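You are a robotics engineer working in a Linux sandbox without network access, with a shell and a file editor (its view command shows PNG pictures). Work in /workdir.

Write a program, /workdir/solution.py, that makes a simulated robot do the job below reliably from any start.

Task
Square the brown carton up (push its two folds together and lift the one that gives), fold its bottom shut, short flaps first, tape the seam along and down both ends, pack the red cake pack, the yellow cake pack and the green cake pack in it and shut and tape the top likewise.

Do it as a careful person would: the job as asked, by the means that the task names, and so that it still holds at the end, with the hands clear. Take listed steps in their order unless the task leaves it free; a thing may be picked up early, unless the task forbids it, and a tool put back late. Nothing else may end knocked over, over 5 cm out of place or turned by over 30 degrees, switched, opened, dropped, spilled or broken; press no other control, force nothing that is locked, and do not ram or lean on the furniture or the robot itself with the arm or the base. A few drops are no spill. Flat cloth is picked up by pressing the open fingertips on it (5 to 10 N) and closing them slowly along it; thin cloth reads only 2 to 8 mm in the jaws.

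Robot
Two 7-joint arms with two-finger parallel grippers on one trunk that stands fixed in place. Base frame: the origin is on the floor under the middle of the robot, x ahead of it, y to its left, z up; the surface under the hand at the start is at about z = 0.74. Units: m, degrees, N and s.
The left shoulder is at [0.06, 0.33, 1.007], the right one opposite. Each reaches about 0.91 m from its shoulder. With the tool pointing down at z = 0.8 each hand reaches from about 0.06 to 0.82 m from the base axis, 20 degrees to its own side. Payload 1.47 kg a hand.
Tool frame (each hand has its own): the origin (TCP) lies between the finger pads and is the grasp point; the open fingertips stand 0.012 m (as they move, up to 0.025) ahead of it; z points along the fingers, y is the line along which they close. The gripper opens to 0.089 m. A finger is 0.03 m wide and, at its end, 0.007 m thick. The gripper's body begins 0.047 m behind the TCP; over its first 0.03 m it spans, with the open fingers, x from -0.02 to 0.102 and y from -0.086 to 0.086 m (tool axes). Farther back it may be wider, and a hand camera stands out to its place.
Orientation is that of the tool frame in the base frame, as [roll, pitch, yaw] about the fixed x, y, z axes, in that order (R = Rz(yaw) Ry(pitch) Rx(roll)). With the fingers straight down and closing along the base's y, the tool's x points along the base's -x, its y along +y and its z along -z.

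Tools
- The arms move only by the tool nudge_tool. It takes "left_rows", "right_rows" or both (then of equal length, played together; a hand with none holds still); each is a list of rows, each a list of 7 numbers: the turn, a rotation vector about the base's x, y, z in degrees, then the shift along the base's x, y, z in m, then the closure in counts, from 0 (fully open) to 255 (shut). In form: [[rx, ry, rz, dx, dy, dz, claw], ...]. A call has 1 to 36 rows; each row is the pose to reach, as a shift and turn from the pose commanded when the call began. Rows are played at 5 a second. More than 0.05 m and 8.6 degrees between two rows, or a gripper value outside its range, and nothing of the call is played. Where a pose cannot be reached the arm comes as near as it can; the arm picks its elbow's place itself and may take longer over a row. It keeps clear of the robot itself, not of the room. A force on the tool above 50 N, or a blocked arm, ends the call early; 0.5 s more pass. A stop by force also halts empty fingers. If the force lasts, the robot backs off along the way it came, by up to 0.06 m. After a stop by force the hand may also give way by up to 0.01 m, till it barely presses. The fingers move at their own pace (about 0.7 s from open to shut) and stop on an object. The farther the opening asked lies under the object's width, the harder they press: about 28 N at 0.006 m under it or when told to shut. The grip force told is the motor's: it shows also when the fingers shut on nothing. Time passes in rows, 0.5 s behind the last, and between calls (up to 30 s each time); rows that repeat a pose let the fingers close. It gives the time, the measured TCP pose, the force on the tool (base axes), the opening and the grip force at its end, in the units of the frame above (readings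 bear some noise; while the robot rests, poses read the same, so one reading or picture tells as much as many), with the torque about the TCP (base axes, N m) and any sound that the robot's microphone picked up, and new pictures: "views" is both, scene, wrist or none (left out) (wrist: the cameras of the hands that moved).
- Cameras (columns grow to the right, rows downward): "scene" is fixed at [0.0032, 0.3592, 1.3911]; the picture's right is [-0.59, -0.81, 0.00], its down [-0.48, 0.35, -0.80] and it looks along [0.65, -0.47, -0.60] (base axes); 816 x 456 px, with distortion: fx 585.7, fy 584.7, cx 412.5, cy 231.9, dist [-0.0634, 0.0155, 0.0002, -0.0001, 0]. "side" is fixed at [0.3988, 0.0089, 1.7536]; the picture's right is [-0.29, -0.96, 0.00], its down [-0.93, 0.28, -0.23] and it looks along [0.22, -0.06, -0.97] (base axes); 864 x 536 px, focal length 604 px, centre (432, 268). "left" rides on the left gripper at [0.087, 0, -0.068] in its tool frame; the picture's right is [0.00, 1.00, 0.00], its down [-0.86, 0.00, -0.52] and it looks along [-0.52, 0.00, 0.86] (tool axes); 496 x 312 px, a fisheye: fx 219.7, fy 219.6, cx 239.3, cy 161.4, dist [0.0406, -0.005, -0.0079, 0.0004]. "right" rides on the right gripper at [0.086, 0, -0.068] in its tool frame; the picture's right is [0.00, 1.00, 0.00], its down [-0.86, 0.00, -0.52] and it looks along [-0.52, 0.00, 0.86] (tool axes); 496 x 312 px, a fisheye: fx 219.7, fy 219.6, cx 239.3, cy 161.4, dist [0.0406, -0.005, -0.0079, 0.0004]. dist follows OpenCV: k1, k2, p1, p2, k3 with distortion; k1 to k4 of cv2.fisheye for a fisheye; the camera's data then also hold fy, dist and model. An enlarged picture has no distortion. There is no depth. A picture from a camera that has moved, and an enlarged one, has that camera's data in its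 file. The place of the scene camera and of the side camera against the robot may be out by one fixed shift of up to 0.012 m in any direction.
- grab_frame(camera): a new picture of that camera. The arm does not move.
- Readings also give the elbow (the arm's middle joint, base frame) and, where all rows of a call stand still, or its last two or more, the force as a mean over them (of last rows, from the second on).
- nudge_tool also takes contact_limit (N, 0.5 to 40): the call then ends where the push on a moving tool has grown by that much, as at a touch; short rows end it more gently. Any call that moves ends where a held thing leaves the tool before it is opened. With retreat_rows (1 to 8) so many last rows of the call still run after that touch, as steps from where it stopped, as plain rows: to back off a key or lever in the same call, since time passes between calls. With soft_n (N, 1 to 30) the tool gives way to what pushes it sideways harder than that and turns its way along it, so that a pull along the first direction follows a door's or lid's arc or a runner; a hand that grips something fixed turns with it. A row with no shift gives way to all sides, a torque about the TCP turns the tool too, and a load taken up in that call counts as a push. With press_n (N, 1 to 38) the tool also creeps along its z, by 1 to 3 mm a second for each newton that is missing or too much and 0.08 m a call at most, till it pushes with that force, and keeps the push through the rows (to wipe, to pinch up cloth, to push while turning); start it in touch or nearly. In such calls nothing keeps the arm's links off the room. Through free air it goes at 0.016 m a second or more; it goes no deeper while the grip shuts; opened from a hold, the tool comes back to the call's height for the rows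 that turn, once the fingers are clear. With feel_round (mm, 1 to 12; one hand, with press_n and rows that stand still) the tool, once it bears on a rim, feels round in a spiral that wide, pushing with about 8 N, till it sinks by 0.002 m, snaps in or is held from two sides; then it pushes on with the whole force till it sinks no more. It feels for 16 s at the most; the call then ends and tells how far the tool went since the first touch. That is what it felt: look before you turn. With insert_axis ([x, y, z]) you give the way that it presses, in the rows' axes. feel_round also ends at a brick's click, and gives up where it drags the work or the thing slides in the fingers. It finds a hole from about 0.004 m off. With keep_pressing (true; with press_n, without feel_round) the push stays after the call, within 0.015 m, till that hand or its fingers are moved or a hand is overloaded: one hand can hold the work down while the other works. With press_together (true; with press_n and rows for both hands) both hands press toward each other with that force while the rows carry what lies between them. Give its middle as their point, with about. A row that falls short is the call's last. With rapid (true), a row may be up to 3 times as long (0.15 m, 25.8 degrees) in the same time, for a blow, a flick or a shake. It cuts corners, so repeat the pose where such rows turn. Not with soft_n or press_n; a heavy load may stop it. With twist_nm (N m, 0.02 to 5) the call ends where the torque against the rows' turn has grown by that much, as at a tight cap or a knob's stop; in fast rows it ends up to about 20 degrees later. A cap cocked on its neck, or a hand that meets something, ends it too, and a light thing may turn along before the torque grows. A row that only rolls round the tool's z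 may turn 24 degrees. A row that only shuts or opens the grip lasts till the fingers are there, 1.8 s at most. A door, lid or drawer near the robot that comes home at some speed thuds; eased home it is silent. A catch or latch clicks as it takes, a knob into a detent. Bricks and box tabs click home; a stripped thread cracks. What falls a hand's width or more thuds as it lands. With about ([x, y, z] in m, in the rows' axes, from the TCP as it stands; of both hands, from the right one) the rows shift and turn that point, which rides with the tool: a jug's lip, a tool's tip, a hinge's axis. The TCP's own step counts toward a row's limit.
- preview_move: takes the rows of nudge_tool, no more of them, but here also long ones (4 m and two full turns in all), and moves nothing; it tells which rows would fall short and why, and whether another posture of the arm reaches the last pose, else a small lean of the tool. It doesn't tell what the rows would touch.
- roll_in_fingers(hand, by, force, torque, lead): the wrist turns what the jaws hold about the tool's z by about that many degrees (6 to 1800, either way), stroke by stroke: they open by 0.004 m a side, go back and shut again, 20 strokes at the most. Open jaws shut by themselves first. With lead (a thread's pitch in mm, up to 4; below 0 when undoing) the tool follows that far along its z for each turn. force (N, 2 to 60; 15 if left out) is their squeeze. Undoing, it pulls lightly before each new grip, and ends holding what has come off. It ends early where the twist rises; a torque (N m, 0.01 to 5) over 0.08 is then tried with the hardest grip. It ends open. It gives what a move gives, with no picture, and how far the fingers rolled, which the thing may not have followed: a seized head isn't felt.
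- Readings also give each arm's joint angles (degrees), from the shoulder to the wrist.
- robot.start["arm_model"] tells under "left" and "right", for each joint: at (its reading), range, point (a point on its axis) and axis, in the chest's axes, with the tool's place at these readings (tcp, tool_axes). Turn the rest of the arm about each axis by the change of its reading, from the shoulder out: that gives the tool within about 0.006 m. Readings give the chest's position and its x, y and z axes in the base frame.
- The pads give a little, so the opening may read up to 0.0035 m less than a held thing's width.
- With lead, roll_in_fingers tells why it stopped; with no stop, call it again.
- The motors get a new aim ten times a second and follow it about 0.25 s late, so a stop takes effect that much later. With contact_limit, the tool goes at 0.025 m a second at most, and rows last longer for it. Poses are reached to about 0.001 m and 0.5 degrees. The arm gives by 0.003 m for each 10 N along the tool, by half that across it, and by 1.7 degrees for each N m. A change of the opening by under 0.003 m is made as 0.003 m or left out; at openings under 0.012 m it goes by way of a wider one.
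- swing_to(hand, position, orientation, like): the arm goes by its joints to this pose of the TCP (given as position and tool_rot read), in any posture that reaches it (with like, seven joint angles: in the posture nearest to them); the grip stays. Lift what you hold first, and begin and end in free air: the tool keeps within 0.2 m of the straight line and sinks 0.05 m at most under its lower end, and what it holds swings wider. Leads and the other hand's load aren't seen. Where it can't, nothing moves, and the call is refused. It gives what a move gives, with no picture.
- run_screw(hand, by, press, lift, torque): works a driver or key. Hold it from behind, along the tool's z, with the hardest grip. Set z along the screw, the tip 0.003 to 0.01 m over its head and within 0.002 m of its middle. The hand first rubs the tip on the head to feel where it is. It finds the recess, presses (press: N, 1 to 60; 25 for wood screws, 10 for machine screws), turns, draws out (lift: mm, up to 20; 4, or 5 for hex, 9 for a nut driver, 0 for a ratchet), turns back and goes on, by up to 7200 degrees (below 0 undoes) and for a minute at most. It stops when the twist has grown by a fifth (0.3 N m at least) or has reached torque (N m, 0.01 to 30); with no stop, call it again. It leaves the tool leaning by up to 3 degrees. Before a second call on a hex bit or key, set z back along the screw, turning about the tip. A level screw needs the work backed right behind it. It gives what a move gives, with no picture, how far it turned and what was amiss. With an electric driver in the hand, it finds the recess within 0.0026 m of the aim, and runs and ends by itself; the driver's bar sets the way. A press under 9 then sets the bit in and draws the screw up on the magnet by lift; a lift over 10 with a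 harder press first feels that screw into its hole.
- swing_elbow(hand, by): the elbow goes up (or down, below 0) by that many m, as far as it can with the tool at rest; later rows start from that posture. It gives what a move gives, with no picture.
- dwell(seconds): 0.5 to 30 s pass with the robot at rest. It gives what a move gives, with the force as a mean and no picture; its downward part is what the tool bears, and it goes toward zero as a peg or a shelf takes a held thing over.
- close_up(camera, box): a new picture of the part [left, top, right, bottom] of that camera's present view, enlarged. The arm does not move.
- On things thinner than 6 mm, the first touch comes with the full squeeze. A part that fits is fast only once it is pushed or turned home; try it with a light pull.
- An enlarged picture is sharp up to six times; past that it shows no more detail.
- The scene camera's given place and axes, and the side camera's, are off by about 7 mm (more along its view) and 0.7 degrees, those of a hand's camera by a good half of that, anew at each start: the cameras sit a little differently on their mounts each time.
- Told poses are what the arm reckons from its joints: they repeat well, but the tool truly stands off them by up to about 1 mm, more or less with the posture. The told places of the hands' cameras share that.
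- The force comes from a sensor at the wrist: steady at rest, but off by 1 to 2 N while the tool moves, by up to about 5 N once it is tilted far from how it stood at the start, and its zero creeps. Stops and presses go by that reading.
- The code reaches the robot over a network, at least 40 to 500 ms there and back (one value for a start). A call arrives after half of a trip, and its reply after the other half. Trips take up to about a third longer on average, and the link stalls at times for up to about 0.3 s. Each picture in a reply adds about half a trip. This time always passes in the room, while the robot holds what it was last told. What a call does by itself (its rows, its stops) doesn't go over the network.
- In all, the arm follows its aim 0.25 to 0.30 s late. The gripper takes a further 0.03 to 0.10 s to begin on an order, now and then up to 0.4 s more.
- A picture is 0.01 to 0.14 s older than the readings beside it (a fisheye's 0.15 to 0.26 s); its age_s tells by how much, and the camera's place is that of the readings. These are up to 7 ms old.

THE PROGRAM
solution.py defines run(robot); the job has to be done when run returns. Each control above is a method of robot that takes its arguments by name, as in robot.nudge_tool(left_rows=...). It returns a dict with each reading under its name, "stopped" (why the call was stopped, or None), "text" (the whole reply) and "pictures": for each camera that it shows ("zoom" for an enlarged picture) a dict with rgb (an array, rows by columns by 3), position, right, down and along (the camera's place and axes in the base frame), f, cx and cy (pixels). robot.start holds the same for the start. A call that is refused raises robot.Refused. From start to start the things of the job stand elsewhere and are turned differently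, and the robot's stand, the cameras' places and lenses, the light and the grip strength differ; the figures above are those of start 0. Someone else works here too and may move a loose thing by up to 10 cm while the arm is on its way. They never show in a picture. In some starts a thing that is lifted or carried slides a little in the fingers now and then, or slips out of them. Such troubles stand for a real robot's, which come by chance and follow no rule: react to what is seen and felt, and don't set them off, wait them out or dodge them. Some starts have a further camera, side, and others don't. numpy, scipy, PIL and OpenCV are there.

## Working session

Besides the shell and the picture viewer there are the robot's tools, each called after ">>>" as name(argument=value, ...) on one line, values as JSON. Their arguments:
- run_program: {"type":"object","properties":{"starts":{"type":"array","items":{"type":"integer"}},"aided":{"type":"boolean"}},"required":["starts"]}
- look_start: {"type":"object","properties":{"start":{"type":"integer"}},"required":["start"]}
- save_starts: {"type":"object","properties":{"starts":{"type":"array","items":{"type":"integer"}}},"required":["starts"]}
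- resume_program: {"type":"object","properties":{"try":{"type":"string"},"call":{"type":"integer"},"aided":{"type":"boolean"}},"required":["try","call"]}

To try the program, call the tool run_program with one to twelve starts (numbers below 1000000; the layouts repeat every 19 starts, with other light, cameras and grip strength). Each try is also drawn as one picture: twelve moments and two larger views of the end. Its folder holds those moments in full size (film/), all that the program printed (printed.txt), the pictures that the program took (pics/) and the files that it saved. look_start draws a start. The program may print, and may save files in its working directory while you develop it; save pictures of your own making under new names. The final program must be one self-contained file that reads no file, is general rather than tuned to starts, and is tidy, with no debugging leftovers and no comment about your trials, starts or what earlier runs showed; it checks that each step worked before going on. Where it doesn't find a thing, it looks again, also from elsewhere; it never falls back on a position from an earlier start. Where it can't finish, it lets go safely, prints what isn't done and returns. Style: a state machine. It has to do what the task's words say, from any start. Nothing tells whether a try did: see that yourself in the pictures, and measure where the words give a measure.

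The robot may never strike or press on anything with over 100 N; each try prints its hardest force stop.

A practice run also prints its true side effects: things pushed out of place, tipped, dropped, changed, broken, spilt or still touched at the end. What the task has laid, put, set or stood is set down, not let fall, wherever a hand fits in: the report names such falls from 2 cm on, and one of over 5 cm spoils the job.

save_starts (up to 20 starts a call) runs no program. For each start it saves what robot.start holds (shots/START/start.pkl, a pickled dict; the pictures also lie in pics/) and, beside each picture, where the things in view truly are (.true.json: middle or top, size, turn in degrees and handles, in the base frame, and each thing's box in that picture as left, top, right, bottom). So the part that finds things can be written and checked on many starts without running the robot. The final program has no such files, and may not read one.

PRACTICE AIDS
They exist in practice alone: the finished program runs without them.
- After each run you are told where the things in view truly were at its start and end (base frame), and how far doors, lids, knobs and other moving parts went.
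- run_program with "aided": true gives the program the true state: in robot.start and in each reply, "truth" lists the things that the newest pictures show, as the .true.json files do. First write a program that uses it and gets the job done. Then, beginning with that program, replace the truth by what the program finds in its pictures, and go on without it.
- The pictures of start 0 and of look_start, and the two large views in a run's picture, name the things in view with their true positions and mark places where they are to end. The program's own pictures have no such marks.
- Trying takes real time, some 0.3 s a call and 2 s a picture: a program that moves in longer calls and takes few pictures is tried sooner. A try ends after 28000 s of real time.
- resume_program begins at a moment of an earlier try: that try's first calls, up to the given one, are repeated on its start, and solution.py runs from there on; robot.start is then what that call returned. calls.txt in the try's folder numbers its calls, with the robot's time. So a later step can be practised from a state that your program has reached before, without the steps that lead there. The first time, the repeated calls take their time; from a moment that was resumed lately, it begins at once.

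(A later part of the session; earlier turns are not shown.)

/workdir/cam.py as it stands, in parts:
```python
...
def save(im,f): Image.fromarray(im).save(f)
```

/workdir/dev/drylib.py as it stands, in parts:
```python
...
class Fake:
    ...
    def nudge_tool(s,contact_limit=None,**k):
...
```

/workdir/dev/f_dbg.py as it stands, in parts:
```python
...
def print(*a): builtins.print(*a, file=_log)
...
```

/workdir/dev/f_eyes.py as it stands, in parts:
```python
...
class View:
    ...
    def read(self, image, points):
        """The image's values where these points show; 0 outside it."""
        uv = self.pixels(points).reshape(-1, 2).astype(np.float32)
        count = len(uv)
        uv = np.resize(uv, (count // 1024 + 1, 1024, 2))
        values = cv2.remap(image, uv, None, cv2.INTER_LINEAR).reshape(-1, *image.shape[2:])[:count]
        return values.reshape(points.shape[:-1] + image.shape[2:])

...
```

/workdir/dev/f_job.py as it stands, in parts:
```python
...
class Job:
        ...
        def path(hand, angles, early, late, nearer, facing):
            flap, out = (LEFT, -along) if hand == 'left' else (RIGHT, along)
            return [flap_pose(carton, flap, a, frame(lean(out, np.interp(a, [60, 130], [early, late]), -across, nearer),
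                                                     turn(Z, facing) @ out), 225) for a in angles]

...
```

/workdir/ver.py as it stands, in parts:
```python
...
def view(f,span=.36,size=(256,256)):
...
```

View /workdir/v/b.png

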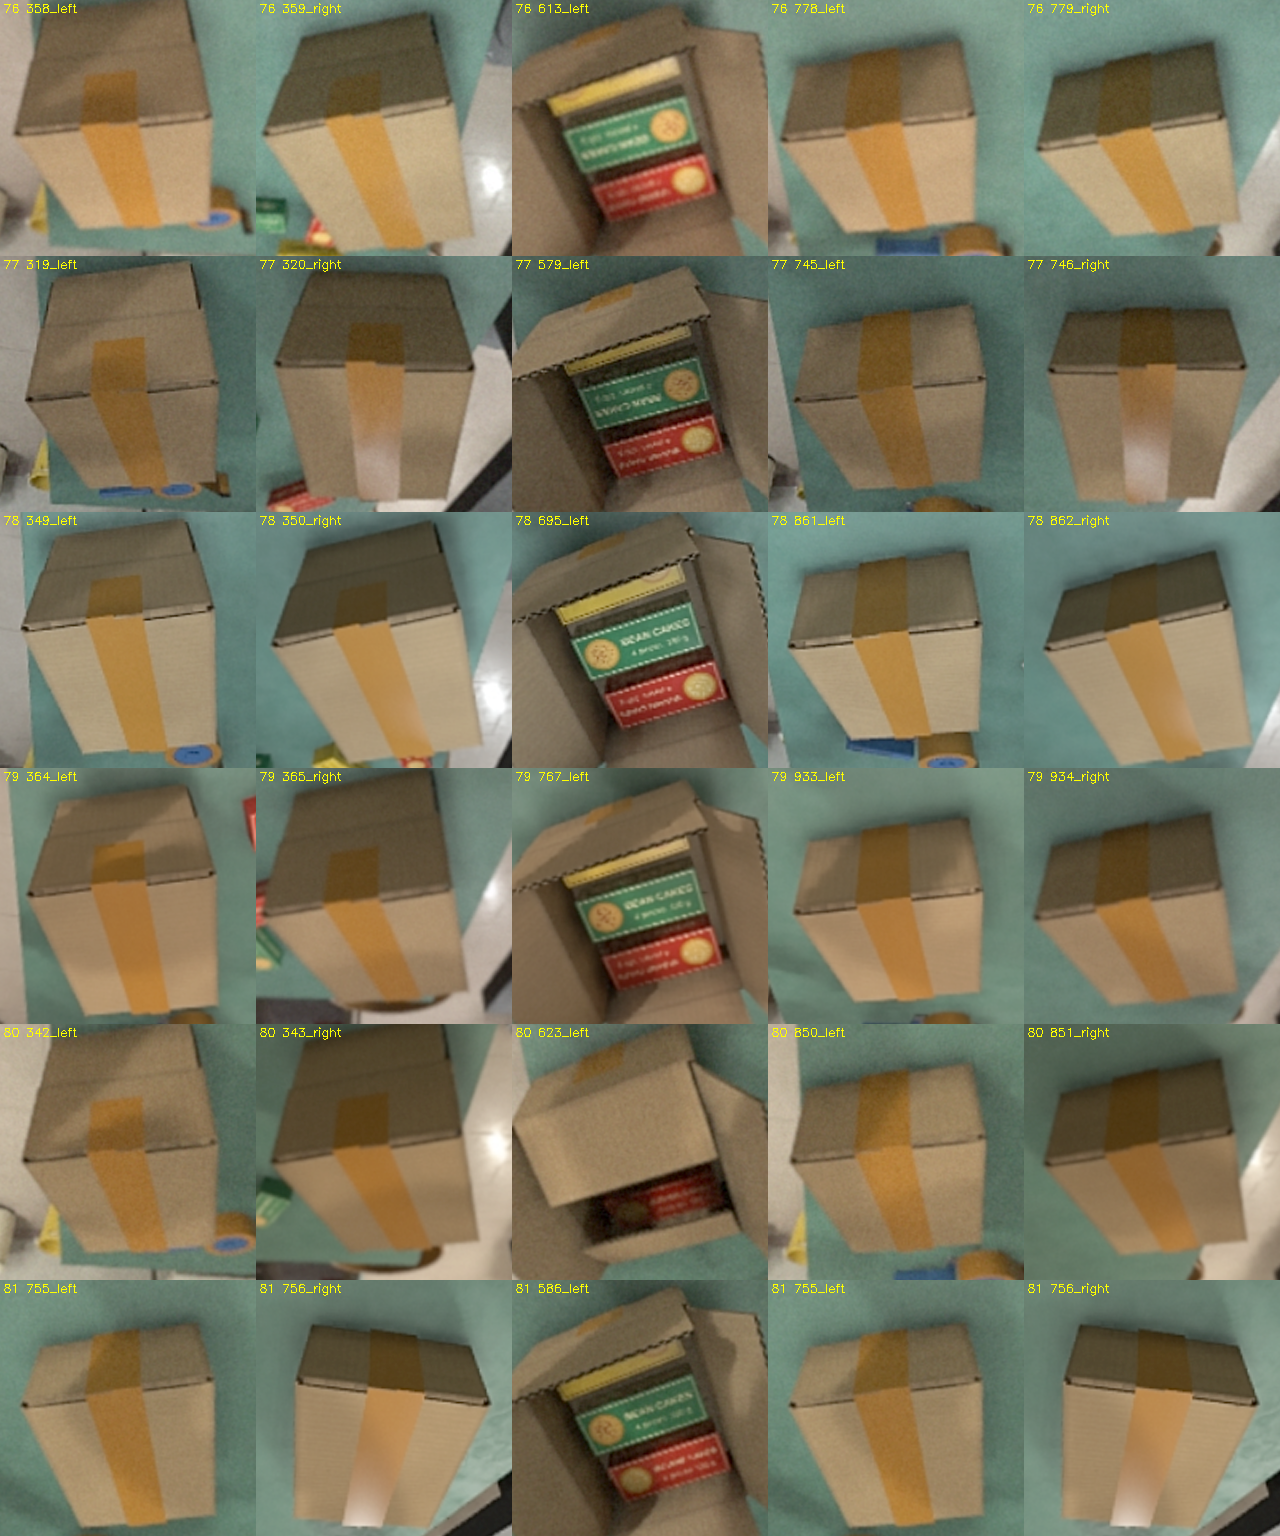

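View /workdir/v/a.png

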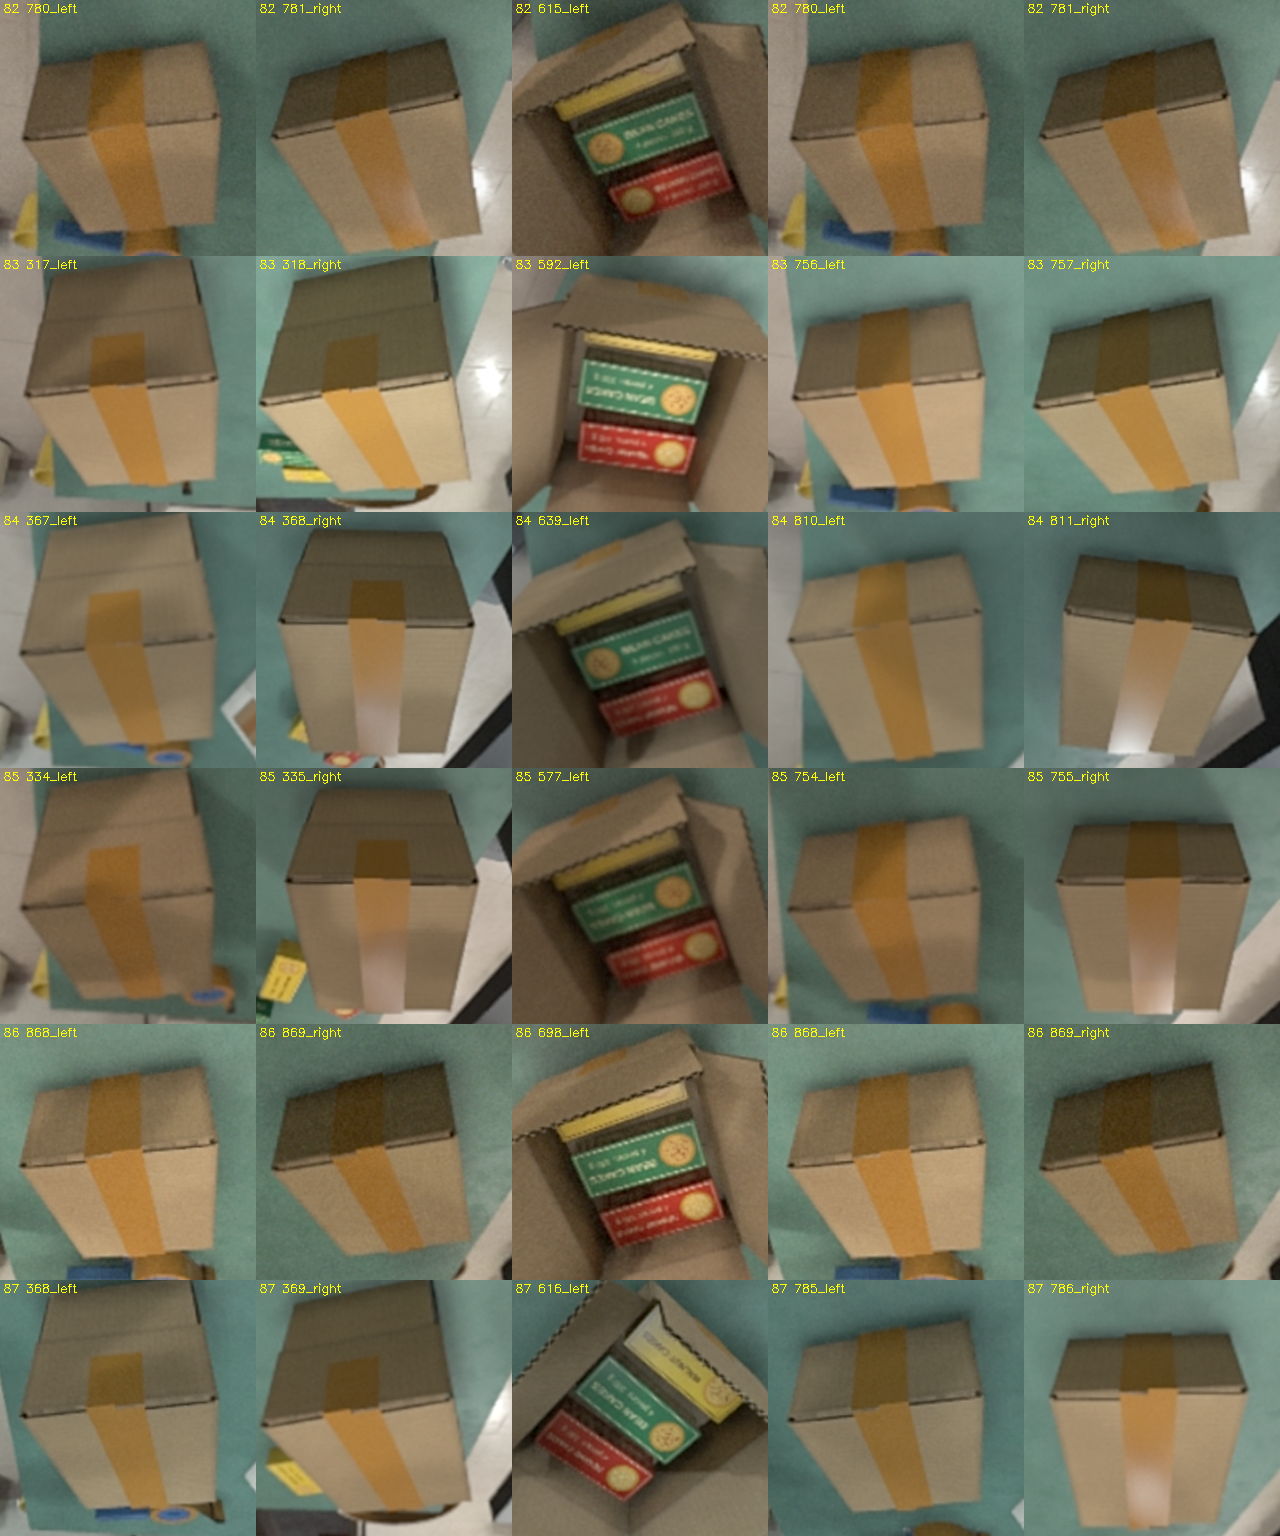

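```bash
cd /workdir && for s in 81 82 86 78; do echo $s $(ls runs/061_start$s/pics | grep png | sed 's/_left.png/l/;s/_right.png/r/' | tr '\n' ' '); done; sed -n 1005,1140p dev/f_job.py
```

```text
81 000l 000r 000_scene.png 000_side.png 002l 003r 021l 022r 027l 028r 037l 038r 044r 062l 063r 070r 082l 084r 101l 103r 130l 131r 148l 149r 167l 168r 178l 179r 190l 191r 202l 203r 231l 232r 235r 244r 251r 263l 266r 328r 344l 345r 354l 355r 372l 373r 385l 386r 403l 404r 411l 412r 423l 424r 428l 429r 433l 441r 449l 450r 452r 465l 466r 475l 476r 489l 490r 493l 497l 507l 508r 510l 520l 521r 533l 534r 548l 549r 552l 558l 567l 568r 570l 580l 581r 586l 587r 597l 598r 607l 608r 621l 622r 646l 647r 650r 659r 665r 678l 680r 738r 755l 756r
82 000l 000r 000_scene.png 000_side.png 002l 003r 019l 020r 025l 026r 034l 035r 040r 057l 058r 064r 079l 080r 100l 101r 128l 129r 133l 148l 149r 167l 168r 185l 186r 196l 197r 208l 209r 224l 225r 256l 257r 261r 267r 274r 283l 286r 346r 363l 364r 376l 377r 392l 393r 408l 409r 425l 426r 435l 436r 446l 447r 452l 453r 456l 460l 470l 471r 474l 483l 484r 494l 495r 508l 509r 512l 516l 527l 528r 530l 540l 541r 553l 554r 568l 569r 573l 582l 596l 597r 599l 610l 611r 615l 616r 626l 627r 637l 638r 650l 651r 675l 676r 679r 685r 692r 702l 704r 763r 780l 781r
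86 000l 000r 000_scene.png 000_side.png 002l 003r 019l 020r 025l 026r 034l 035r 041l 059l 064r 082l 083r 088r 099l 100r 104r 114l 115r 127l 128r 155l 156r 161l 175l 176r 193l 194r 211l 212r 222l 223r 233l 234r 245l 246r 275l 276r 280r 288r 295r 304l 307r 365r 382l 383r 392l 393r 409l 410r 425l 426r 440l 441r 450l 451r 460l 461r 465l 466r 471l 475l 486l 490l 496r 506l 507r 509r 521l 522r 530l 531r 543l 544r 547l 552l 561l 562r 564l 575l 576r 587l 588r 603l 604r 607l 615l 629l 630r 639l 640r 644l 645r 649l 650r 654l 655r 659l 667l 680l 681r 683l 693l 694r 698l 699r 708l 709r 718l 719r 730l 731r 755l 756r 759r 767r 773r 787l 789r 852r 868l 869r
78 000l 000r 000_scene.png 000_side.png 002l 003r 020l 021r 026l 027r 035l 036r 042r 062l 063r 083l 084r 112l 113r 118l 133l 134r 148l 149r 166l 167r 177l 178r 189l 190r 203l 204r 235l 236r 239r 246r 252r 264l 266r 332r 349l 350r 360l 361r 378l 379r 393l 394r 409l 410r 418l 419r 429l 430r 435l 436r 440l 445l 454l 455r 458l 467l 468r 477l 478r 491l 492r 495l 501l 510l 511r 513l 521l 531l 532r 534l 535r 539l 540r 543l 549l 558l 559r 561l 571l 572r 584l 585r 600l 601r 605l 611l 623l 624r 626l 638l 649l 650r 652l 653r 657l 658r 661l 667l 678l 679r 681l 690l 691r 695l 696r 706l 707r 716l 717r 729l 730r 754l 755r 758r 766r 773r 786l 788r 845r 861l 862r
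        pack.floor = 2 * BOARD * (pack.colour in self.packed)

    def in_the_way(self):
        """The packs in the carton that leave too little room in its middle, each with the end (-1, 1) it belongs at."""
        packs = sorted(self.contents(), key=lambda pack: self.packed[pack.colour])
        ends = (-1, 1) if len(packs) == 2 else [np.sign(s) for s in self.packed.values()]
        return [(pack, end) for pack, end in zip(packs, ends)
                if end * self.packed[pack.colour] - pack.size[1] / 2 < 0.0435]

    def check_packs(self):
        """See how the packs lie in the carton."""
        carton = self.carton
        views = self.look(carton, tilts=(0, 8))
        for pack in self.contents():
            place = carton.middle() + self.packed[pack.colour] * carton.level_axes()[0]
            pack.numbers = np.array([*place[:2], carton.numbers[2] + 90])
        for pack in self.contents():
            sighting = self.sight(views, pack)
            if sighting.found():
                pack.become(sighting)
            elif not pack.looks_right(views):
                self.look(pack, any_shape=True)
            self.note_pack(pack)
        if len(self.packed) == len(self.packs):
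            return 'fold_short'
        return 'push_pack' if self.in_the_way() and self.count['pushes', len(self.packed)] < 3 else 'pack'

    def push_pack(self):
        """One hand pushes a pack to its end of the carton with shut fingers, while the other backs that wall."""
        hands, carton, (pack, end) = self.hands, self.carton, self.in_the_way()[0]
        self.count['pushes', len(self.packed)] += 1
        (along, across), here, room = carton.level_axes(), self.packed[pack.colour], self.room(carton)
        out, (pusher, backer) = end * along, HANDS[::int(end)]
        askew = abs(wrap(pack.numbers[2] - carton.numbers[2] + 90, 180))
        behind = min([pack.size[1] / 2 + 0.021 + 0.0003 * askew,
                      *(abs(s - here) / 2 for s in self.packed.values() if s != here)])
        stroke = LENGTH / 2 - pack.size[1] - 0.002 + behind - end * here

        def push(side, pitch):
            R = frame(lean(-side * across, pitch), side * across)
            tips = pack.middle() + 0.004 * Z - behind * out - R[:, 2] * fingertip(255)
            return [Pose(tips + s * out + z * Z, R, 255) for s, z in ((0, 0.19), (0, 0.035), (0, 0), (stroke, 0))]

        def back(raised, side, aside):
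            R = frame(-out * cos(raised) - Z * sin(raised), side * Z)
            wall = carton.middle() + (LENGTH / 2 + BOARD) * out + aside * across
            return [edge_at(wall + gap * out + z * Z, R, side, 85) for gap, z in ((0.045, 0.03), (0.002, 0))]

        ways = {pusher: hands.plans(pusher, itertools.product((-1, 1), (5, 11, 17, 24)), push, room,
                                    [carton.boxes()] * 4),
                backer: hands.plans(backer, itertools.product((25, 35, 45, 55), (-1, 1), (0, -0.02, 0.02)), back, room,
                                    [carton.boxes()] * 2)}
        ways = hands.pair(ways['left'], ways['right'])
        self.approach(**ways)
        self.confirm(carton, *HANDS)
        hands.move(0.08, **{h: ways[h].poses[1:2] for h in HANDS})
        above, _, beside, pushed = ways[pusher].poses
        require(not hands.move(0.03, touch=5, **{pusher: [beside]}),
                f'the fingers do not go down beside the {pack.name}')
        hands.move(0.03, touch=5, **{pusher: [pushed]})
        hands.move(0.08, **{pusher: [shifted(hands.aim[pusher], z * Z - 0.025 * out) for z in (0, 0.19)],
                            backer: ways[backer].poses[:1]})
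        self.packed[pack.colour] = end * (LENGTH - pack.size[1]) / 2
        return 'check_packs'

    def pack(self):
        """Put the next pack into the carton, crosswise and near its middle. If no hand can take it, slide it first."""
        hands, carton = self.hands, self.carton
        pack = next(pack for pack in self.packs if pack.colour not in self.packed)
        self.look(pack, [self.hand_at(pack)], (60, 90, 120, 150))
        places = list(self.packed.values())
        s = np.mean(places) if len(places) == 2 else -0.018 if sum(places) > 0 else 0.018
        floor = carton.middle() + s * carton.level_axes()[0] - (SHORT_HINGE - BOARD / 2) * Z
        wide, opened, closed = (claw_for(pack.size[1] + gap) for gap in (0.024, 0.01, -0.004))

        def grasp(hand, pitch, offset):
            return Held(pack, hand, [offset, 0, pack.size[2] - 0.003], pitch)

        def way_in(held, side, claw):
            return [held.hand_for(turn(Z, carton.numbers[2] + side * 90), floor, claw, z)
                    for z in (0.2, 0.13, 0.07, 0.012, 0)]

        def way_to(held, spin):
            return [held.hand_for(turn(Z, pack.numbers[2] + spin), pack.pose()[1], wide, z)
                    for z in (0.09, 0.04, 0, 0.02, 0.05)]

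        able, choices = [], []
        for hand in HANDS:
            for place in hands.plans(hand, itertools.product((-1, 1), (12, 18, 24), (0, -0.012, 0.012)),
                                     lambda side, *how: way_in(grasp(hand, *how), side, opened),
                                     self.room(carton, pack), [carton.boxes()] * 5)[:1]:
                able.append(hand)
                held = grasp(hand, *place.option[1:])
                picks = hands.plans(hand, [(held, 0), (held, 180)], way_to, self.room(pack), seeds=60)
                choices += [(pick, place) for pick in picks[:1]]
        require(able, 'no hand has a clear way into the carton', NoWay)
        span, room = pack.size[1] / 2 + 0.026, 0.004 * (1 + self.count['grasps', pack.colour])
        cramped = distance(footprints([pack.numbers], (-0.035, 0.035), (-span, span)), self.others(pack)).min() < room
        strained = all(pick.margins.min() < 0.1 for pick, _ in choices)
        if (cramped or strained) and self.slide_pack(pack, lambda body: (
                shortfall(0.6, np.min([self.reach(hand, body.mean(1)) for hand in able], 0))
                + shortfall(distance(body, self.others(pack)).min(1), 0.06))):
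            return 'pack'
        require(choices, f'no hand has a clear way to the {pack.name}', NoWay)
        pick, place = max(choices, key=lambda ways: ways[0].score + ways[1].score)
        (held, spin), side = pick.option, place.option[0]
        self.count['grasps', pack.colour] += 1
        pack.numbers[2] += spin
        self.pick_up(held, pick, closed)
        self.approach(**{held.hand: place._replace(poses=way_in(held, side, closed))})
        self.confirm(carton, *HANDS)
        self.feel()
        above, *_, down = way_in(held, side, closed)
        hands.move(0.06, **{held.hand: [above]})
        touched = hands.move(0.03, touch=3.5, **{held.hand: [shifted(down, -0.02 * Z)]})
        require(touched and hands.aim[held.hand].p[2] < floor[2] + pack.size[2] + 0.019,
                f'the {pack.name} does not come to rest on the floor')
        self.unload(turn(Z, carton.numbers[2] + 90), floor)
        self.packed[pack.colour], pack.floor = s, 2 * BOARD
        hands.grip(held.hand, opened)
        hands.move(0.08, **{held.hand: [above._replace(claw=opened)]})
        return 'check_packs'


def run(robot):
    Job(robot).run()
```

```bash
cd /workdir && sed -i 's/N\[k+1\]==(N\[k\]\[0\]+2,.r.)/N[k+1][1]=="r" and N[k+1][0]-N[k][0] in (2,3)/' ver.py && python3 - <<'EOF'
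import re
s=open('ver.py').read().split('for s in sys.argv[2:]')[0]
import sys; sys.argv=['x','061']
exec(s)
P=lambda s,n:f'runs/061_start{s}/pics/{n}.png'
r1=[view(P(s,n)) for s,n in ((81,'344_left'),(81,'345_right'),(82,'363_left'),(82,'364_right'),(86,'382_left'))]
r2=[view(P(s,n)) for s,n in ((86,'383_right'),(80,'599_left') if os.path.exists(P(80,'599_left')) else (86,'383_right'),(78,'510_left'),(78,'513_left'),(78,'531_left'))]
r3=[view(P(78,n)) for n in ('539_left','561_left','623_left','626_left','657_left')]
save(np.vstack([np.hstack(r) for r in (r1,r2,r3)]),'v/a.png')
EOF
sed -n '505,535p;620,655p' runs/061_start78/calls.txt | tr '\n' ';'; ls runs/061_start80/pics | grep png | sed 's/_left.png/l/;s/_right.png/r/' | tr '\n' ' '
```

```text
505 834.0 s dwell;506 834.1 s grab_frame;507 834.3 s grab_frame;508 836.3 s dwell;509 836.4 s grab_frame;510 837.3 s nudge_tool;511 846.3 s nudge_tool;512 848.3 s nudge_tool;513 851.7 s nudge_tool;514 853.1 s swing_to;515 854.4 s swing_to;516 855.6 s nudge_tool;517 857.8 s swing_to;518 858.9 s dwell;519 859.0 s grab_frame;520 859.1 s grab_frame;521 864.2 s nudge_tool;522 865.8 s swing_to;523 867.2 s swing_to;524 868.8 s swing_to;525 870.3 s swing_to;526 872.8 s nudge_tool;527 874.2 s swing_to;528 875.8 s swing_to;529 876.8 s swing_to;530 877.9 s dwell;531 877.9 s grab_frame;532 878.1 s grab_frame;533 881.6 s nudge_tool;534 883.6 s nudge_tool;535 887.5 s nudge_tool;620 1023.4 s grab_frame;621 1023.6 s grab_frame;622 1025.5 s dwell;623 1025.6 s grab_frame;624 1026.7 s nudge_tool;625 1035.7 s nudge_tool;626 1036.9 s nudge_tool;627 1040.1 s nudge_tool;628 1041.9 s swing_to;629 1043.2 s nudge_tool;630 1044.5 s swing_to;631 1045.6 s dwell;632 1045.7 s grab_frame;633 1045.8 s grab_frame;634 1050.2 s swing_to;635 1051.2 s swing_to;636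 1052.3 s dwell;637 1052.4 s grab_frame;638 1052.5 s grab_frame;639 1058.0 s nudge_tool;640 1059.8 s swing_to;641 1060.9 s swing_to;642 1062.5 s nudge_tool;643 1064.0 s swing_to;644 1065.4 s swing_to;645 1066.9 s swing_to;646 1068.0 s dwell;647 1068.1 s grab_frame;648 1068.2 s grab_frame;649 1072.7 s nudge_tool;650 1079.3 s dwell;651 1082.4 s nudge_tool;652 1083.7 s swing_to;653 1085.3 s nudge_tool;654 1086.6 s swing_to;655 1088.2 s nudge_tool;000l 000r 000_scene.png 000_side.png 002l 003r 019l 020r 025l 026r 034l 035r 040r 057l 058r 077l 078r 106l 107r 112l 127l 128r 143l 144r 160l 161r 171l 172r 183l 184r 197l 198r 227l 228r 232r 242r 248r 258l 260r 325r 342l 343r 352l 353r 368l 369r 385l 386r 401l 402r 409l 410r 420l 421r 425l 426r 429l 434l 448l 451l 456l 465l 466r 468l 478l 479r 488l 489r 502l 503r 506l 511l 524l 525r 527l 537l 538r 550l 551r 565l 566r 569l 575l 584l 585r 587l 597l 598r 603l 604r 613l 614r 623l 624r 636l 637r 662l 663r 666r 674r 680r 694r 697r 701r 710r 717r 729r 732r 736r 742l 743r 745l 746r 749r 757r 764r 773l 775r 833r 850l 851r 
```

View /workdir/v/a.png

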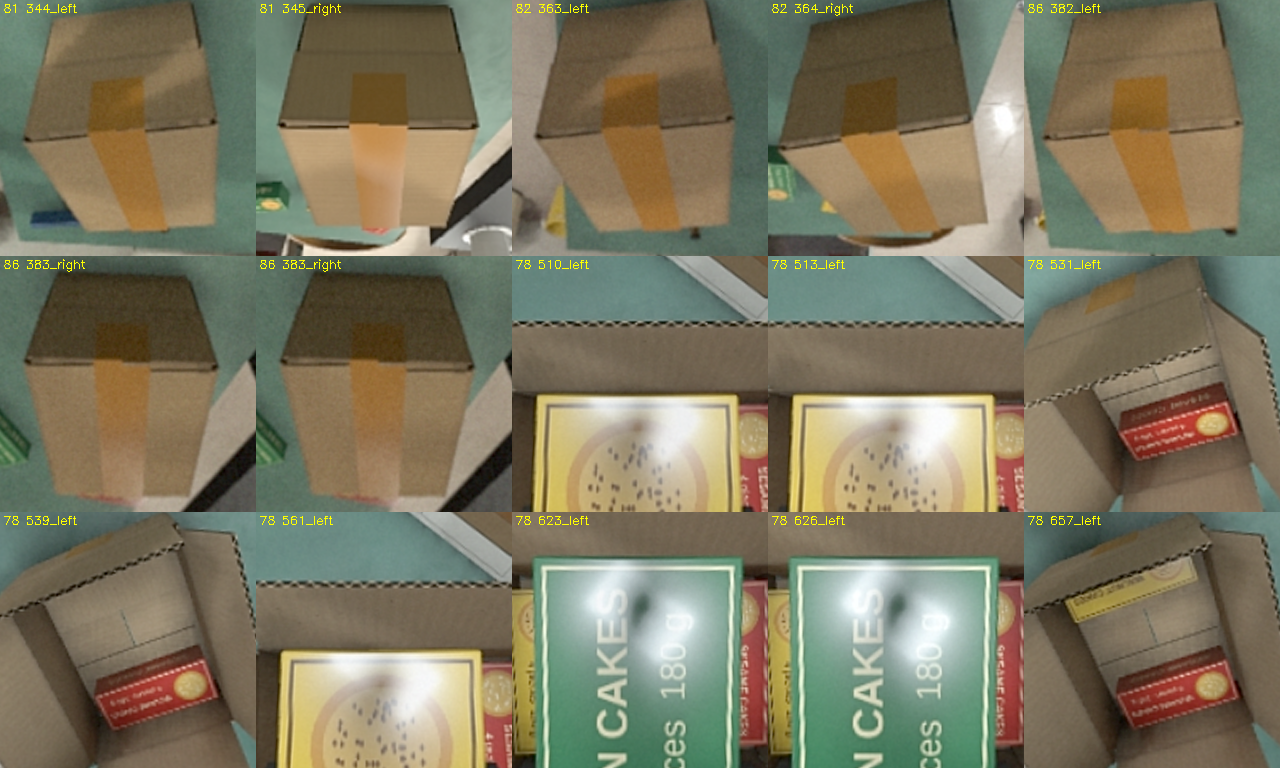

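```bash
cd /workdir && grep -n "def move" -A62 dev/f_hands.py; grep -n "class Held" -A75 dev/f_*.py | cut -d- -f3- | head -120; cat > solution.py <<'EOF'
import numpy as np
def run(robot):
    print(robot.start['text'][:900])
    print({k: robot.start.get(k) for k in ('stopped', 'left_position', 'left_force', 'left_torque', 'left_width', 'left_finger_force')})
    for c in ('left', 'right', 'scene'):
        robot.grab_frame(camera=c)
    for k in range(8):
        r = robot.nudge_tool(left_rows=[[0, 0, 0, 0, 0, -0.002, 106]] * 3)
        print(r['left_position'], r['left_force'], r['left_torque'], r['left_width'], r['stopped'])
        if abs(r['left_force'][2]) > 12:
            break
EOF
```

```text
98:    def move(self, speed, touch=None, **ways):
99-        """Lead the hands through their lists of poses, together. With touch, tell whether a push that hard ended it."""
100-        rows, goals = self.rows(speed, ways)
101-        for first in range(0, len(goals), 36):
102-            reply = self.call('nudge_tool', **({'contact_limit': touch} if touch else {}), **{
103-                h + '_rows': [[*Rotation.from_matrix(R @ self.aim[h].R.T).as_rotvec(degrees=True).tolist(),
104-                               *(p - self.aim[h].p).tolist(), int(claw)] for p, R, claw in way[first:first + 36]]
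105-                for h, way in rows.items()})
106-            stop, short = reply['stopped'], ''.join(reply[key] for key in reply if 'out of reach' in key)
107-            played = max(int((re.findall(r'row (\d+)', stop or short) or [36])[0]), 1)
108-            last = min(first + played, len(goals)) - 1
109-            self.aim.update({h: way[last] for h, way in rows.items()})
110-            if stop or short:
111-                self.aim = {h: self.pose(h) if h in rows or 'force' in str(stop) else self.aim[h] for h in HANDS}
112-                if stop and touch and 'as was asked' in stop:
113-                    return True
114-                require(not stop or 'left the tool' in stop and not any(len(self.load[h]) for h in rows), stop)
115-                rest = {h: way[min(goals[last], len(way) - 1):] for h, way in ways.items()}
116-                if not stop:
117-                    require(all(np.linalg.norm(way[0].p - self.aim[h].p) < 0.05 for h, way in rest.items()),
118-                            'a hand could not reach its place')
119-                    rest = {h: way[1:] for h, way in rest.items() if way[1:]}
120-                return bool(rest) and self.move(speed, touch, **rest)
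121-        return False
122-
123-    def shift(self, hand, shift, speed=0.1, touch=None):
124-        return self.move(speed, touch, **{hand: [shifted(self.aim[hand], shift)]})
125-
126-    def grip(self, hand, claw):
127-        self.move(0.1, **{hand: [self.aim[hand]._replace(claw=claw)] * 2})
128-
129-    def push(self, hand, direction, zero):
130-        """How hard the hand pushes that way, beyond the force read when it was free."""
131-        return (zero - self.force(hand)) @ direction
132-
133-    def press(self, hand, direction, force, zero, give=0.0007, widest=1.0):
134-        """Step forth or back along the direction till the hand pushes that hard, and tell how far it went.
135-
136-        give is how far the hand yields to one newton. It goes no farther once its jaws are pried wider than widest."""
137-        gone = 0
138-        for _ in range(10):
139-            missing = force - self.push(hand, direction, zero)
140-            if -0.3 * force < missing < (0.1 if self.width(hand) < widest else 0.4) * force:
141-                break
142-            step = np.clip(missing * give, -4 * give, 0.002 + 0.3 * give * force)
143-            gone += step
144-            require(abs(gone) <= 0.013 + 1.5 * give * force, f'the {hand} hand did not meet what it was to press on')
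145-            self.shift(hand, step * direction, 0.03)
146-        return gone
147-
148-    def plans(self, hand, options, make, avoid, near=None, beside=None, like=None, seeds=24):
149-        """For each option, make gives a list of poses: these as ways for the arm, those that it can follow best first.
150-
151-        The arm keeps off the boxes in avoid. For each pose, near holds boxes that only the fingers may touch, and
152-        beside the other arm's balls. A posture like the given one, or else like the present one, is preferred."""
153-        arm, options = self.arms[hand], list(options)
154-        ways = [make(*option) for option in options]
155-        starts = np.array([self.joints(hand) if like is None else like, *arm.seeds[:seeds * self.effort]])
156-        owner, q = np.repeat(np.arange(len(ways)), len(starts)), np.tile(starts, (len(ways), 1))
157-        postures, margins = np.zeros((len(q), 0, 7)), np.full((len(q), 4), 1.5)
158-        for k, poses in enumerate(zip(*ways)):
159-            p, R, _ = (np.array(values)[owner] for values in zip(*poses))
160-            q, error = arm.solve(p, R, q, 8 if k else 25)
dev/f_eyes.py:444:class Held(Thing):
    """A thing in a hand's jaws. They come down its z to a point of it and close across its y; or they are rolled from
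    there about its x. They are pitched toward that x, with the camera on that side (1) or on the other (-1).

    Its numbers: how far they have slid along and across it since, and pivoted, and how far it seems to lie aside."""
    least_seen, least_quality = 8, 0.42

    def __init__(self, thing, hand, point, pitch, side=1, roll=0, hangs=False):
        self.thing, self.hand, self.point, self.pitch, self.side = thing, hand, np.array(point), pitch, side
        self.rolled, self.hangs, self.tool = turn(X, roll), hangs, None
        self.width = self.squeezed = 2 * abs(self.rolled[:, 1] @ thing.parts()[0][1][:, 4])
        super().__init__(0, 0, 0, 0)
        self.marks = thing.marks

    def parts(self):
        return self.thing.parts()

    def grip(self):
        """The tool's axes and place in the thing's frame."""
        along, up, pivot, _ = self.numbers
        axes = self.rolled @ turn(Y, -self.pitch - pivot) @ frame(-Z, self.side * X)
        return axes, self.point + self.rolled @ [along, 0, up] - 0.013 * self.hangs * axes[:, 2]

    def pose(self):
        R, p = self.grip()
        return self.tool.R @ R.T, self.tool.p + self.tool.R @ (self.numbers[3] * Y - R.T @ p)

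    def hand_for(self, axes, origin, claw=255, lift=0.0):
        """The pose of the hand that gives the thing this pose, or one that much higher."""
        R, p = self.grip()
        return Pose(origin + axes @ p + lift * Z, axes @ R, claw)

    def balls(self):
        (R, p), balls = self.grip(), self.thing.balls()
        return np.column_stack([(balls[:, :3] - p) @ R, balls[:, 3] + 0.02 * self.hangs])

    def pivoted(self, angle):
        other = copy.copy(self)
        other.numbers = self.numbers + [0, 0, angle, 0]
        return other

    def roll_shown(self, view):
        """How much of the gun's roll shows in its colours; its blue hub counts for half, as the handle is blue too."""
        rim = corners(self.boxes()[self.kinds == 'tape'])
        points = rim.mean(0) + np.array([0.3, 0.6, 0.85])[:, None, None] * (rim - rim.mean(0))
        return view.read(np.maximum(view.kinds['tape'], view.kinds['blue'] / 2), points).mean()

    def as_shown(self, view):
        """This hold as the view shows it, if it does. A slide across the jaws looks much like a pivot, and so it
        counts only where it shows plainly."""
        if self.hangs:
            fit = max((self.pivoted(angle) for angle in range(-45, 46, 3)), key=lambda fit: fit.roll_shown(view))
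            return fit if fit.roll_shown(view) > 0.3 else self
        firm, slid = self.pivoted(0), self.pivoted(0)
        for fit, across in ((firm, 0.0015), (slid, 0.006)):
            fit.spread = np.array([0.006, across, 8, 0.0015])
            adjust([fit], [view], [], (16, 10, 5, 3, 3))
        fit = slid if slid.quality > firm.quality + 0.15 or not firm.found() else firm
        return fit if fit.found() else self

    def raised(self, axes, origin, dip):
        """The pose of a gun that the jaws have raised from this one, about its nose, till it dips by that angle."""
        jaws = axes @ self.rolled[:, 1]
        spin = turn(jaws * np.sign(jaws @ np.cross(Z, axes[:, 0])), dip + np.degrees(np.arcsin(axes[2, 0])))
        return spin @ axes, origin + (axes - spin @ axes) @ Gun.NOSE

    def arc(self, axes, origin, dips, claw):
        """Poses of the hand that raise or lower the gun about its nose. The hand does not turn: the gun pivots."""
        poses = [self.raised(axes, origin, dip) for dip in dips]
        places = [at + R @ self.point for R, at in poses]
        return [shifted(self.hand_for(*poses[0], claw), place - places[0]) for place in places]


class Leaflet(Thing):
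    """A leaning board; its origin is the middle of its lower edge."""
    period = 360
```

>>> resume_program(try="061_start78", call=511, aided=true)

```text
start 78: the program ran to its end; ended at 861 s after 11 calls; force stops 0; side effects: order walnut is still touched; picture: runs/062_start78/film.png
truly, at the start (base frame, m): brown carton middle [0.546, -0.002, 0.742], turned -95.0 degrees; red cake pack middle [0.411, 0.177, 0.759], turned -67.0 degrees; brown carton inside top [0.507, 0.001, 0.823], turned -95.0 degrees; yellow cake pack middle [0.543, 0.265, 0.759], turned -52.0 degrees; green cake pack middle [0.768, 0.278, 0.759], turned -2.0 degrees; brown carton back bottom flap middle [0.447, -0.154, 0.751], turned to 0.0 degrees (shut 90.0, open 0.0); brown carton back wall middle [0.533, -0.162, 0.751], turned to 178.0 degrees (shut 90.0, open 0.0); brown carton front bottom flap middle [0.46, 0.005, 0.742], turned to 0.0 degrees (shut 90.0, open 0.0); brown carton left bottom flap middle [0.466, 0.03, 0.748], turned to 0.0 degrees (shut 90.0, open 0.0); brown carton left wall middle [0.548, 0.023, 0.748], turned to 2.0 degrees (shut 90.0, open 0.0); brown carton back top flap middle [0.619, -0.169, 0.751], turned to 0.0 degrees (shut 90.0, open 0.0); brown carton front top flap middle [0.632, -0.01, 0.742], turned to 0.0 degrees (shut 90.0, open 0.0); brown carton left top flap middle [0.63, 0.016, 0.748], turned to 0.0 degrees (shut 90.0, open 0.0); leaflet middle [0.829, -0.02, 0.873], turned -109.0 degrees
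truly, at the end (base frame, m): brown carton middle [0.571, -0.115, 0.787], turned -70.0 degrees; red cake pack middle [0.526, -0.216, 0.766], turned -158.0 degrees; brown carton inside top [0.494, -0.144, 0.748], turned -70.0 degrees; yellow cake pack middle [0.487, -0.132, 0.766], turned -159.0 degrees; green cake pack middle [0.768, 0.278, 0.759], turned -2.0 degrees; brown carton front bottom flap middle [0.532, -0.129, 0.742], turned to 90.1 degrees (shut 90.0, open 0.0); brown carton left bottom flap middle [0.473, -0.083, 0.745], turned to 89.8 degrees (shut 90.0, open 0.0); brown carton back bottom flap middle [0.457, -0.162, 0.742], turned to 90.1 degrees (shut 90.0, open 0.0); brown carton right bottom flap middle [0.517, -0.208, 0.746], turned to 89.8 degrees (shut 90.0, open 0.0); brown carton left wall middle [0.457, -0.046, 0.787], turned to 88.4 degrees (shut 90.0, open 0.0); brown carton back wall middle [0.419, -0.176, 0.787], turned to 91.6 degrees (shut 90.0, open 0.0); brown carton right wall middle [0.532, -0.246, 0.787], turned to 88.4 degrees (shut 90.0, open 0.0); brown carton front top flap middle [0.581, -0.111, 0.872], turned to -16.0 degrees (shut 90.0, open 0.0); brown carton left top flap middle [0.457, -0.046, 0.87], turned to 0.0 degrees (shut 90.0, open 0.0); brown carton back top flap middle [0.4, -0.183, 0.869], turned to -28.4 degrees (shut 90.0, open 0.0); brown carton right top flap middle [0.532, -0.246, 0.87], turned to -0.0 degrees (shut 90.0, open 0.0)
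truly, parts that move: brown carton back bottom flap turns from 90 (shut) to 0 (open) degrees: 0 at the start, 0 to 90.3 on the way, 90.1 at the end; brown carton back wall turns from 90 (shut) to 0 (open) degrees: 178 at the start, 45 to 178 on the way, 91.6 at the end; brown carton front bottom flap turns from 90 (shut) to 0 (open) degrees: 0 at the start, 0 to 90.3 on the way, 90.1 at the end; brown carton left bottom flap turns from 90 (shut) to 0 (open) degrees: 0 at the start, 0 to 122.5 on the way, 89.8 at the end; brown carton left wall turns from 90 (shut) to 0 (open) degrees: 2 at the start, 2 to 135 on the way, 88.4 at the end; brown carton back top flap turns from 90 (shut) to 0 (open) degrees: 0 at the start, -54.7 to 3.4 on the way, -28.4 at the end; brown carton front top flap turns from 90 (shut) to 0 (open) degrees: 0 at the start, -36 to 2.7 on the way, -16 at the end; brown carton left top flap turns from 90 (shut) to 0 (open) degrees: 0 at the start, 0 to 0 on the way, 0 at the end
time_s: 849.5
left_position: [0.5023, -0.124, 0.7848]
left_tool_rot: [-180.0, -19.7, 20.4]
left_force: [0.3, -0.2, -1.5]
left_torque: [0.02, 0.04, 0.0]
left_width: 0.0543
left_finger_force: 9.4
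left_joint angles: [-98.6, -48.0, 142.0, 93.5, 12.6, 40.7, 66.2]
left_elbow: [0.1289, 0.0918, 1.1719]
right_position: [0.4504, -0.359, 1.0203]
right_tool_rot: [179.8, 0.2, -90.0]
right_force: [-0.3, -0.3, 0.2]
right_torque: [0.05, -0.03, -0.02]
right_width: 0.0887
right_finger_force: 0.1
right_joint angles: [109.4, 31.8, -126.2, 123.7, 25.9, 77.9, 62.8]
right_elbow: [0.0572, -0.195, 1.272]
left joints allow a turn about the tool's z of: [260.0, -130.0]
chest position: [-0.0001, 0.0002, 1.0069]
chest axes: [[1.0, 0.0, 0.0], [0.0, 1.0, 0.0], [0.0, 0.0, 1.0]]
stopped in row 35 (left hand): the force on the tool changed by as much as was asked; the commanded pose now lies on the row's line, as far alo
{'stopped': "stopped in row 35 (left hand): the force on the tool changed by as much as was asked; the commanded pose now lies on the row's line, as far along as the tool got", 'left_position': [0.5023, -0.124, 0.7848], 'left_force': [0.3, -0.2, -1.5], 'left_torque': [0.02, 0.04, 0.0], 'left_width': 0.0543, 'left_finger_force': 9.4}
[0.5022, -0.1246, 0.7831] [0.4, 0.5, -0.2] [0.07, 0.01, 0.03] 0.0547 None
[0.5021, -0.125, 0.783] [0.2, 1.5, 3.3] [0.13, 0.03, -0.01] 0.0547 None
[0.5021, -0.1254, 0.7829] [-2.1, 2.3, 6.8] [0.23, 0.1, 0.04] 0.0547 None
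[0.5022, -0.1254, 0.7829] [-1.8, 2.2, 9.5] [0.22, 0.14, 0.01] 0.0547 None
[0.5027, -0.1256, 0.7822] [-2.1, 2.5, 11.1] [0.25, 0.16, 0.0] 0.0547 None
[0.5029, -0.1257, 0.7802] [-1.8, 2.5, 11.1] [0.25, 0.16, 0.01] 0.0547 None
[0.5032, -0.1259, 0.778] [-0.2, 2.0, 10.9] [0.23, 0.13, 0.0] 0.0547 None
[0.5033, -0.1262, 0.7765] [-0.2, 2.2, 11.0] [0.22, 0.13, 0.0] 0.0547 None
```

```bash
cd /workdir && sed -n '455,485p;565,600p' runs/061_start78/calls.txt | sed 's/ s / /' | tr '\n' ';'; sed -n 60,97p dev/f_hands.py
```

```text
455 744.6 nudge_tool;456 746.1 swing_to;457 748.6 swing_to;458 749.8 swing_to;459 750.9 dwell;460 751.0 grab_frame;461 751.1 grab_frame;462 753.0 dwell;463 753.1 grab_frame;464 754.7 nudge_tool;465 761.6 nudge_tool;466 765.6 nudge_tool;467 769.7 swing_to;468 771.2 swing_to;469 772.7 swing_to;470 773.7 dwell;471 773.8 grab_frame;472 775.2 nudge_tool;473 777.0 nudge_tool;474 778.4 nudge_tool;475 780.0 nudge_tool;476 782.2 swing_to;477 784.3 nudge_tool;478 786.4 swing_to;479 787.4 dwell;480 787.5 grab_frame;481 787.6 grab_frame;482 796.3 dwell;483 796.4 grab_frame;484 796.5 grab_frame;485 801.2 swing_to;565 935.6 swing_to;566 937.1 swing_to;567 938.2 dwell;568 938.3 grab_frame;569 938.4 grab_frame;570 940.4 dwell;571 940.5 grab_frame;572 941.7 nudge_tool;573 949.9 nudge_tool;574 954.7 nudge_tool;575 957.4 swing_to;576 958.9 swing_to;577 960.2 swing_to;578 961.9 swing_to;579 963.1 swing_to;580 964.2 dwell;581 964.3 grab_frame;582 965.4 nudge_tool;583 967.2 nudge_tool;584 968.7 nudge_tool;585 970.3 nudge_tool;586 971.6 swing_to;587 973.1 swing_to;588 974.8 swing_to;589 976.2 swing_to;590 977.5 nudge_tool;591 978.5 dwell;592 978.6 grab_frame;593 978.8 grab_frame;594 986.9 dwell;595 987.0 grab_frame;596 987.1 grab_frame;597 990.5 swing_to;598 991.4 swing_to;599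 992.5 dwell;600 992.6 grab_frame;        return self.reading[hand + '_width']

    def squeezes(self, hand):
        return self.reading[hand + '_finger_force'] > 3 and self.width(hand) > 0.004

    def balls_at(self, hand, postures):
        return self.arms[hand].balls(postures, self.aim[hand].claw, self.load[hand])

    def balls(self, hand):
        return self.balls_at(hand, self.joints(hand))[0]

    @contextlib.contextmanager
    def laden(self, hand, load):
        """For a while, reckon with this load in the hand."""
        real, self.load[hand] = self.load[hand], load
        try:
            yield
        finally:
            self.load[hand] = real

    def wait(self, seconds):
        self.call('dwell', seconds=seconds)

    def rows(self, speed, ways):
        """For each hand, the small steps that lead through its poses; and for each step, which pose it makes for."""
        rows, goals = {h: [self.aim[h]] for h in ways}, []
        for k in range(max(map(len, ways.values()))):
            legs = {h: (rows[h][-1], way[min(k, len(way) - 1)]) for h, way in ways.items()}
            turns = {h: Rotation.from_matrix(b.R @ a.R.T) for h, (a, b) in legs.items()}
            count = int(np.ceil(max(max(1, 5 * np.linalg.norm(b.p - a.p) / speed, np.degrees(turns[h].magnitude()) / 7)
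                                    for h, (a, b) in legs.items()) - 1e-6))
            goals += [k] * count
            for h, (a, b) in legs.items():
                rows[h] += [Pose(a.p + f * (b.p - a.p),
                                 Rotation.from_rotvec(f * turns[h].as_rotvec()).as_matrix() @ a.R,
                                 round(a.claw + f * (b.claw - a.claw))) for f in np.arange(1, count + 1) / count]
        return {h: way[1:] for h, way in rows.items()}, goals
```

```bash
cd /workdir && cat > solution.py <<'EOF'
import numpy as np
def run(robot):
    print({k: robot.start.get(k) for k in ('stopped', 'left_position', 'left_tool_rot', 'left_force', 'left_torque', 'left_width', 'left_finger_force')})
    for c in ('left', 'right', 'scene'):
        robot.grab_frame(camera=c)
    for k in range(14):
        r = robot.nudge_tool(left_rows=[[0, 0, 0, 0, 0, -0.004, 106]] * 3)
        print(r['left_position'], r['left_force'], r['left_torque'], r['left_width'], r['stopped'])
        if abs(r['left_force'][2]) > 6:
            break
EOF
```

```text
(no output)
```

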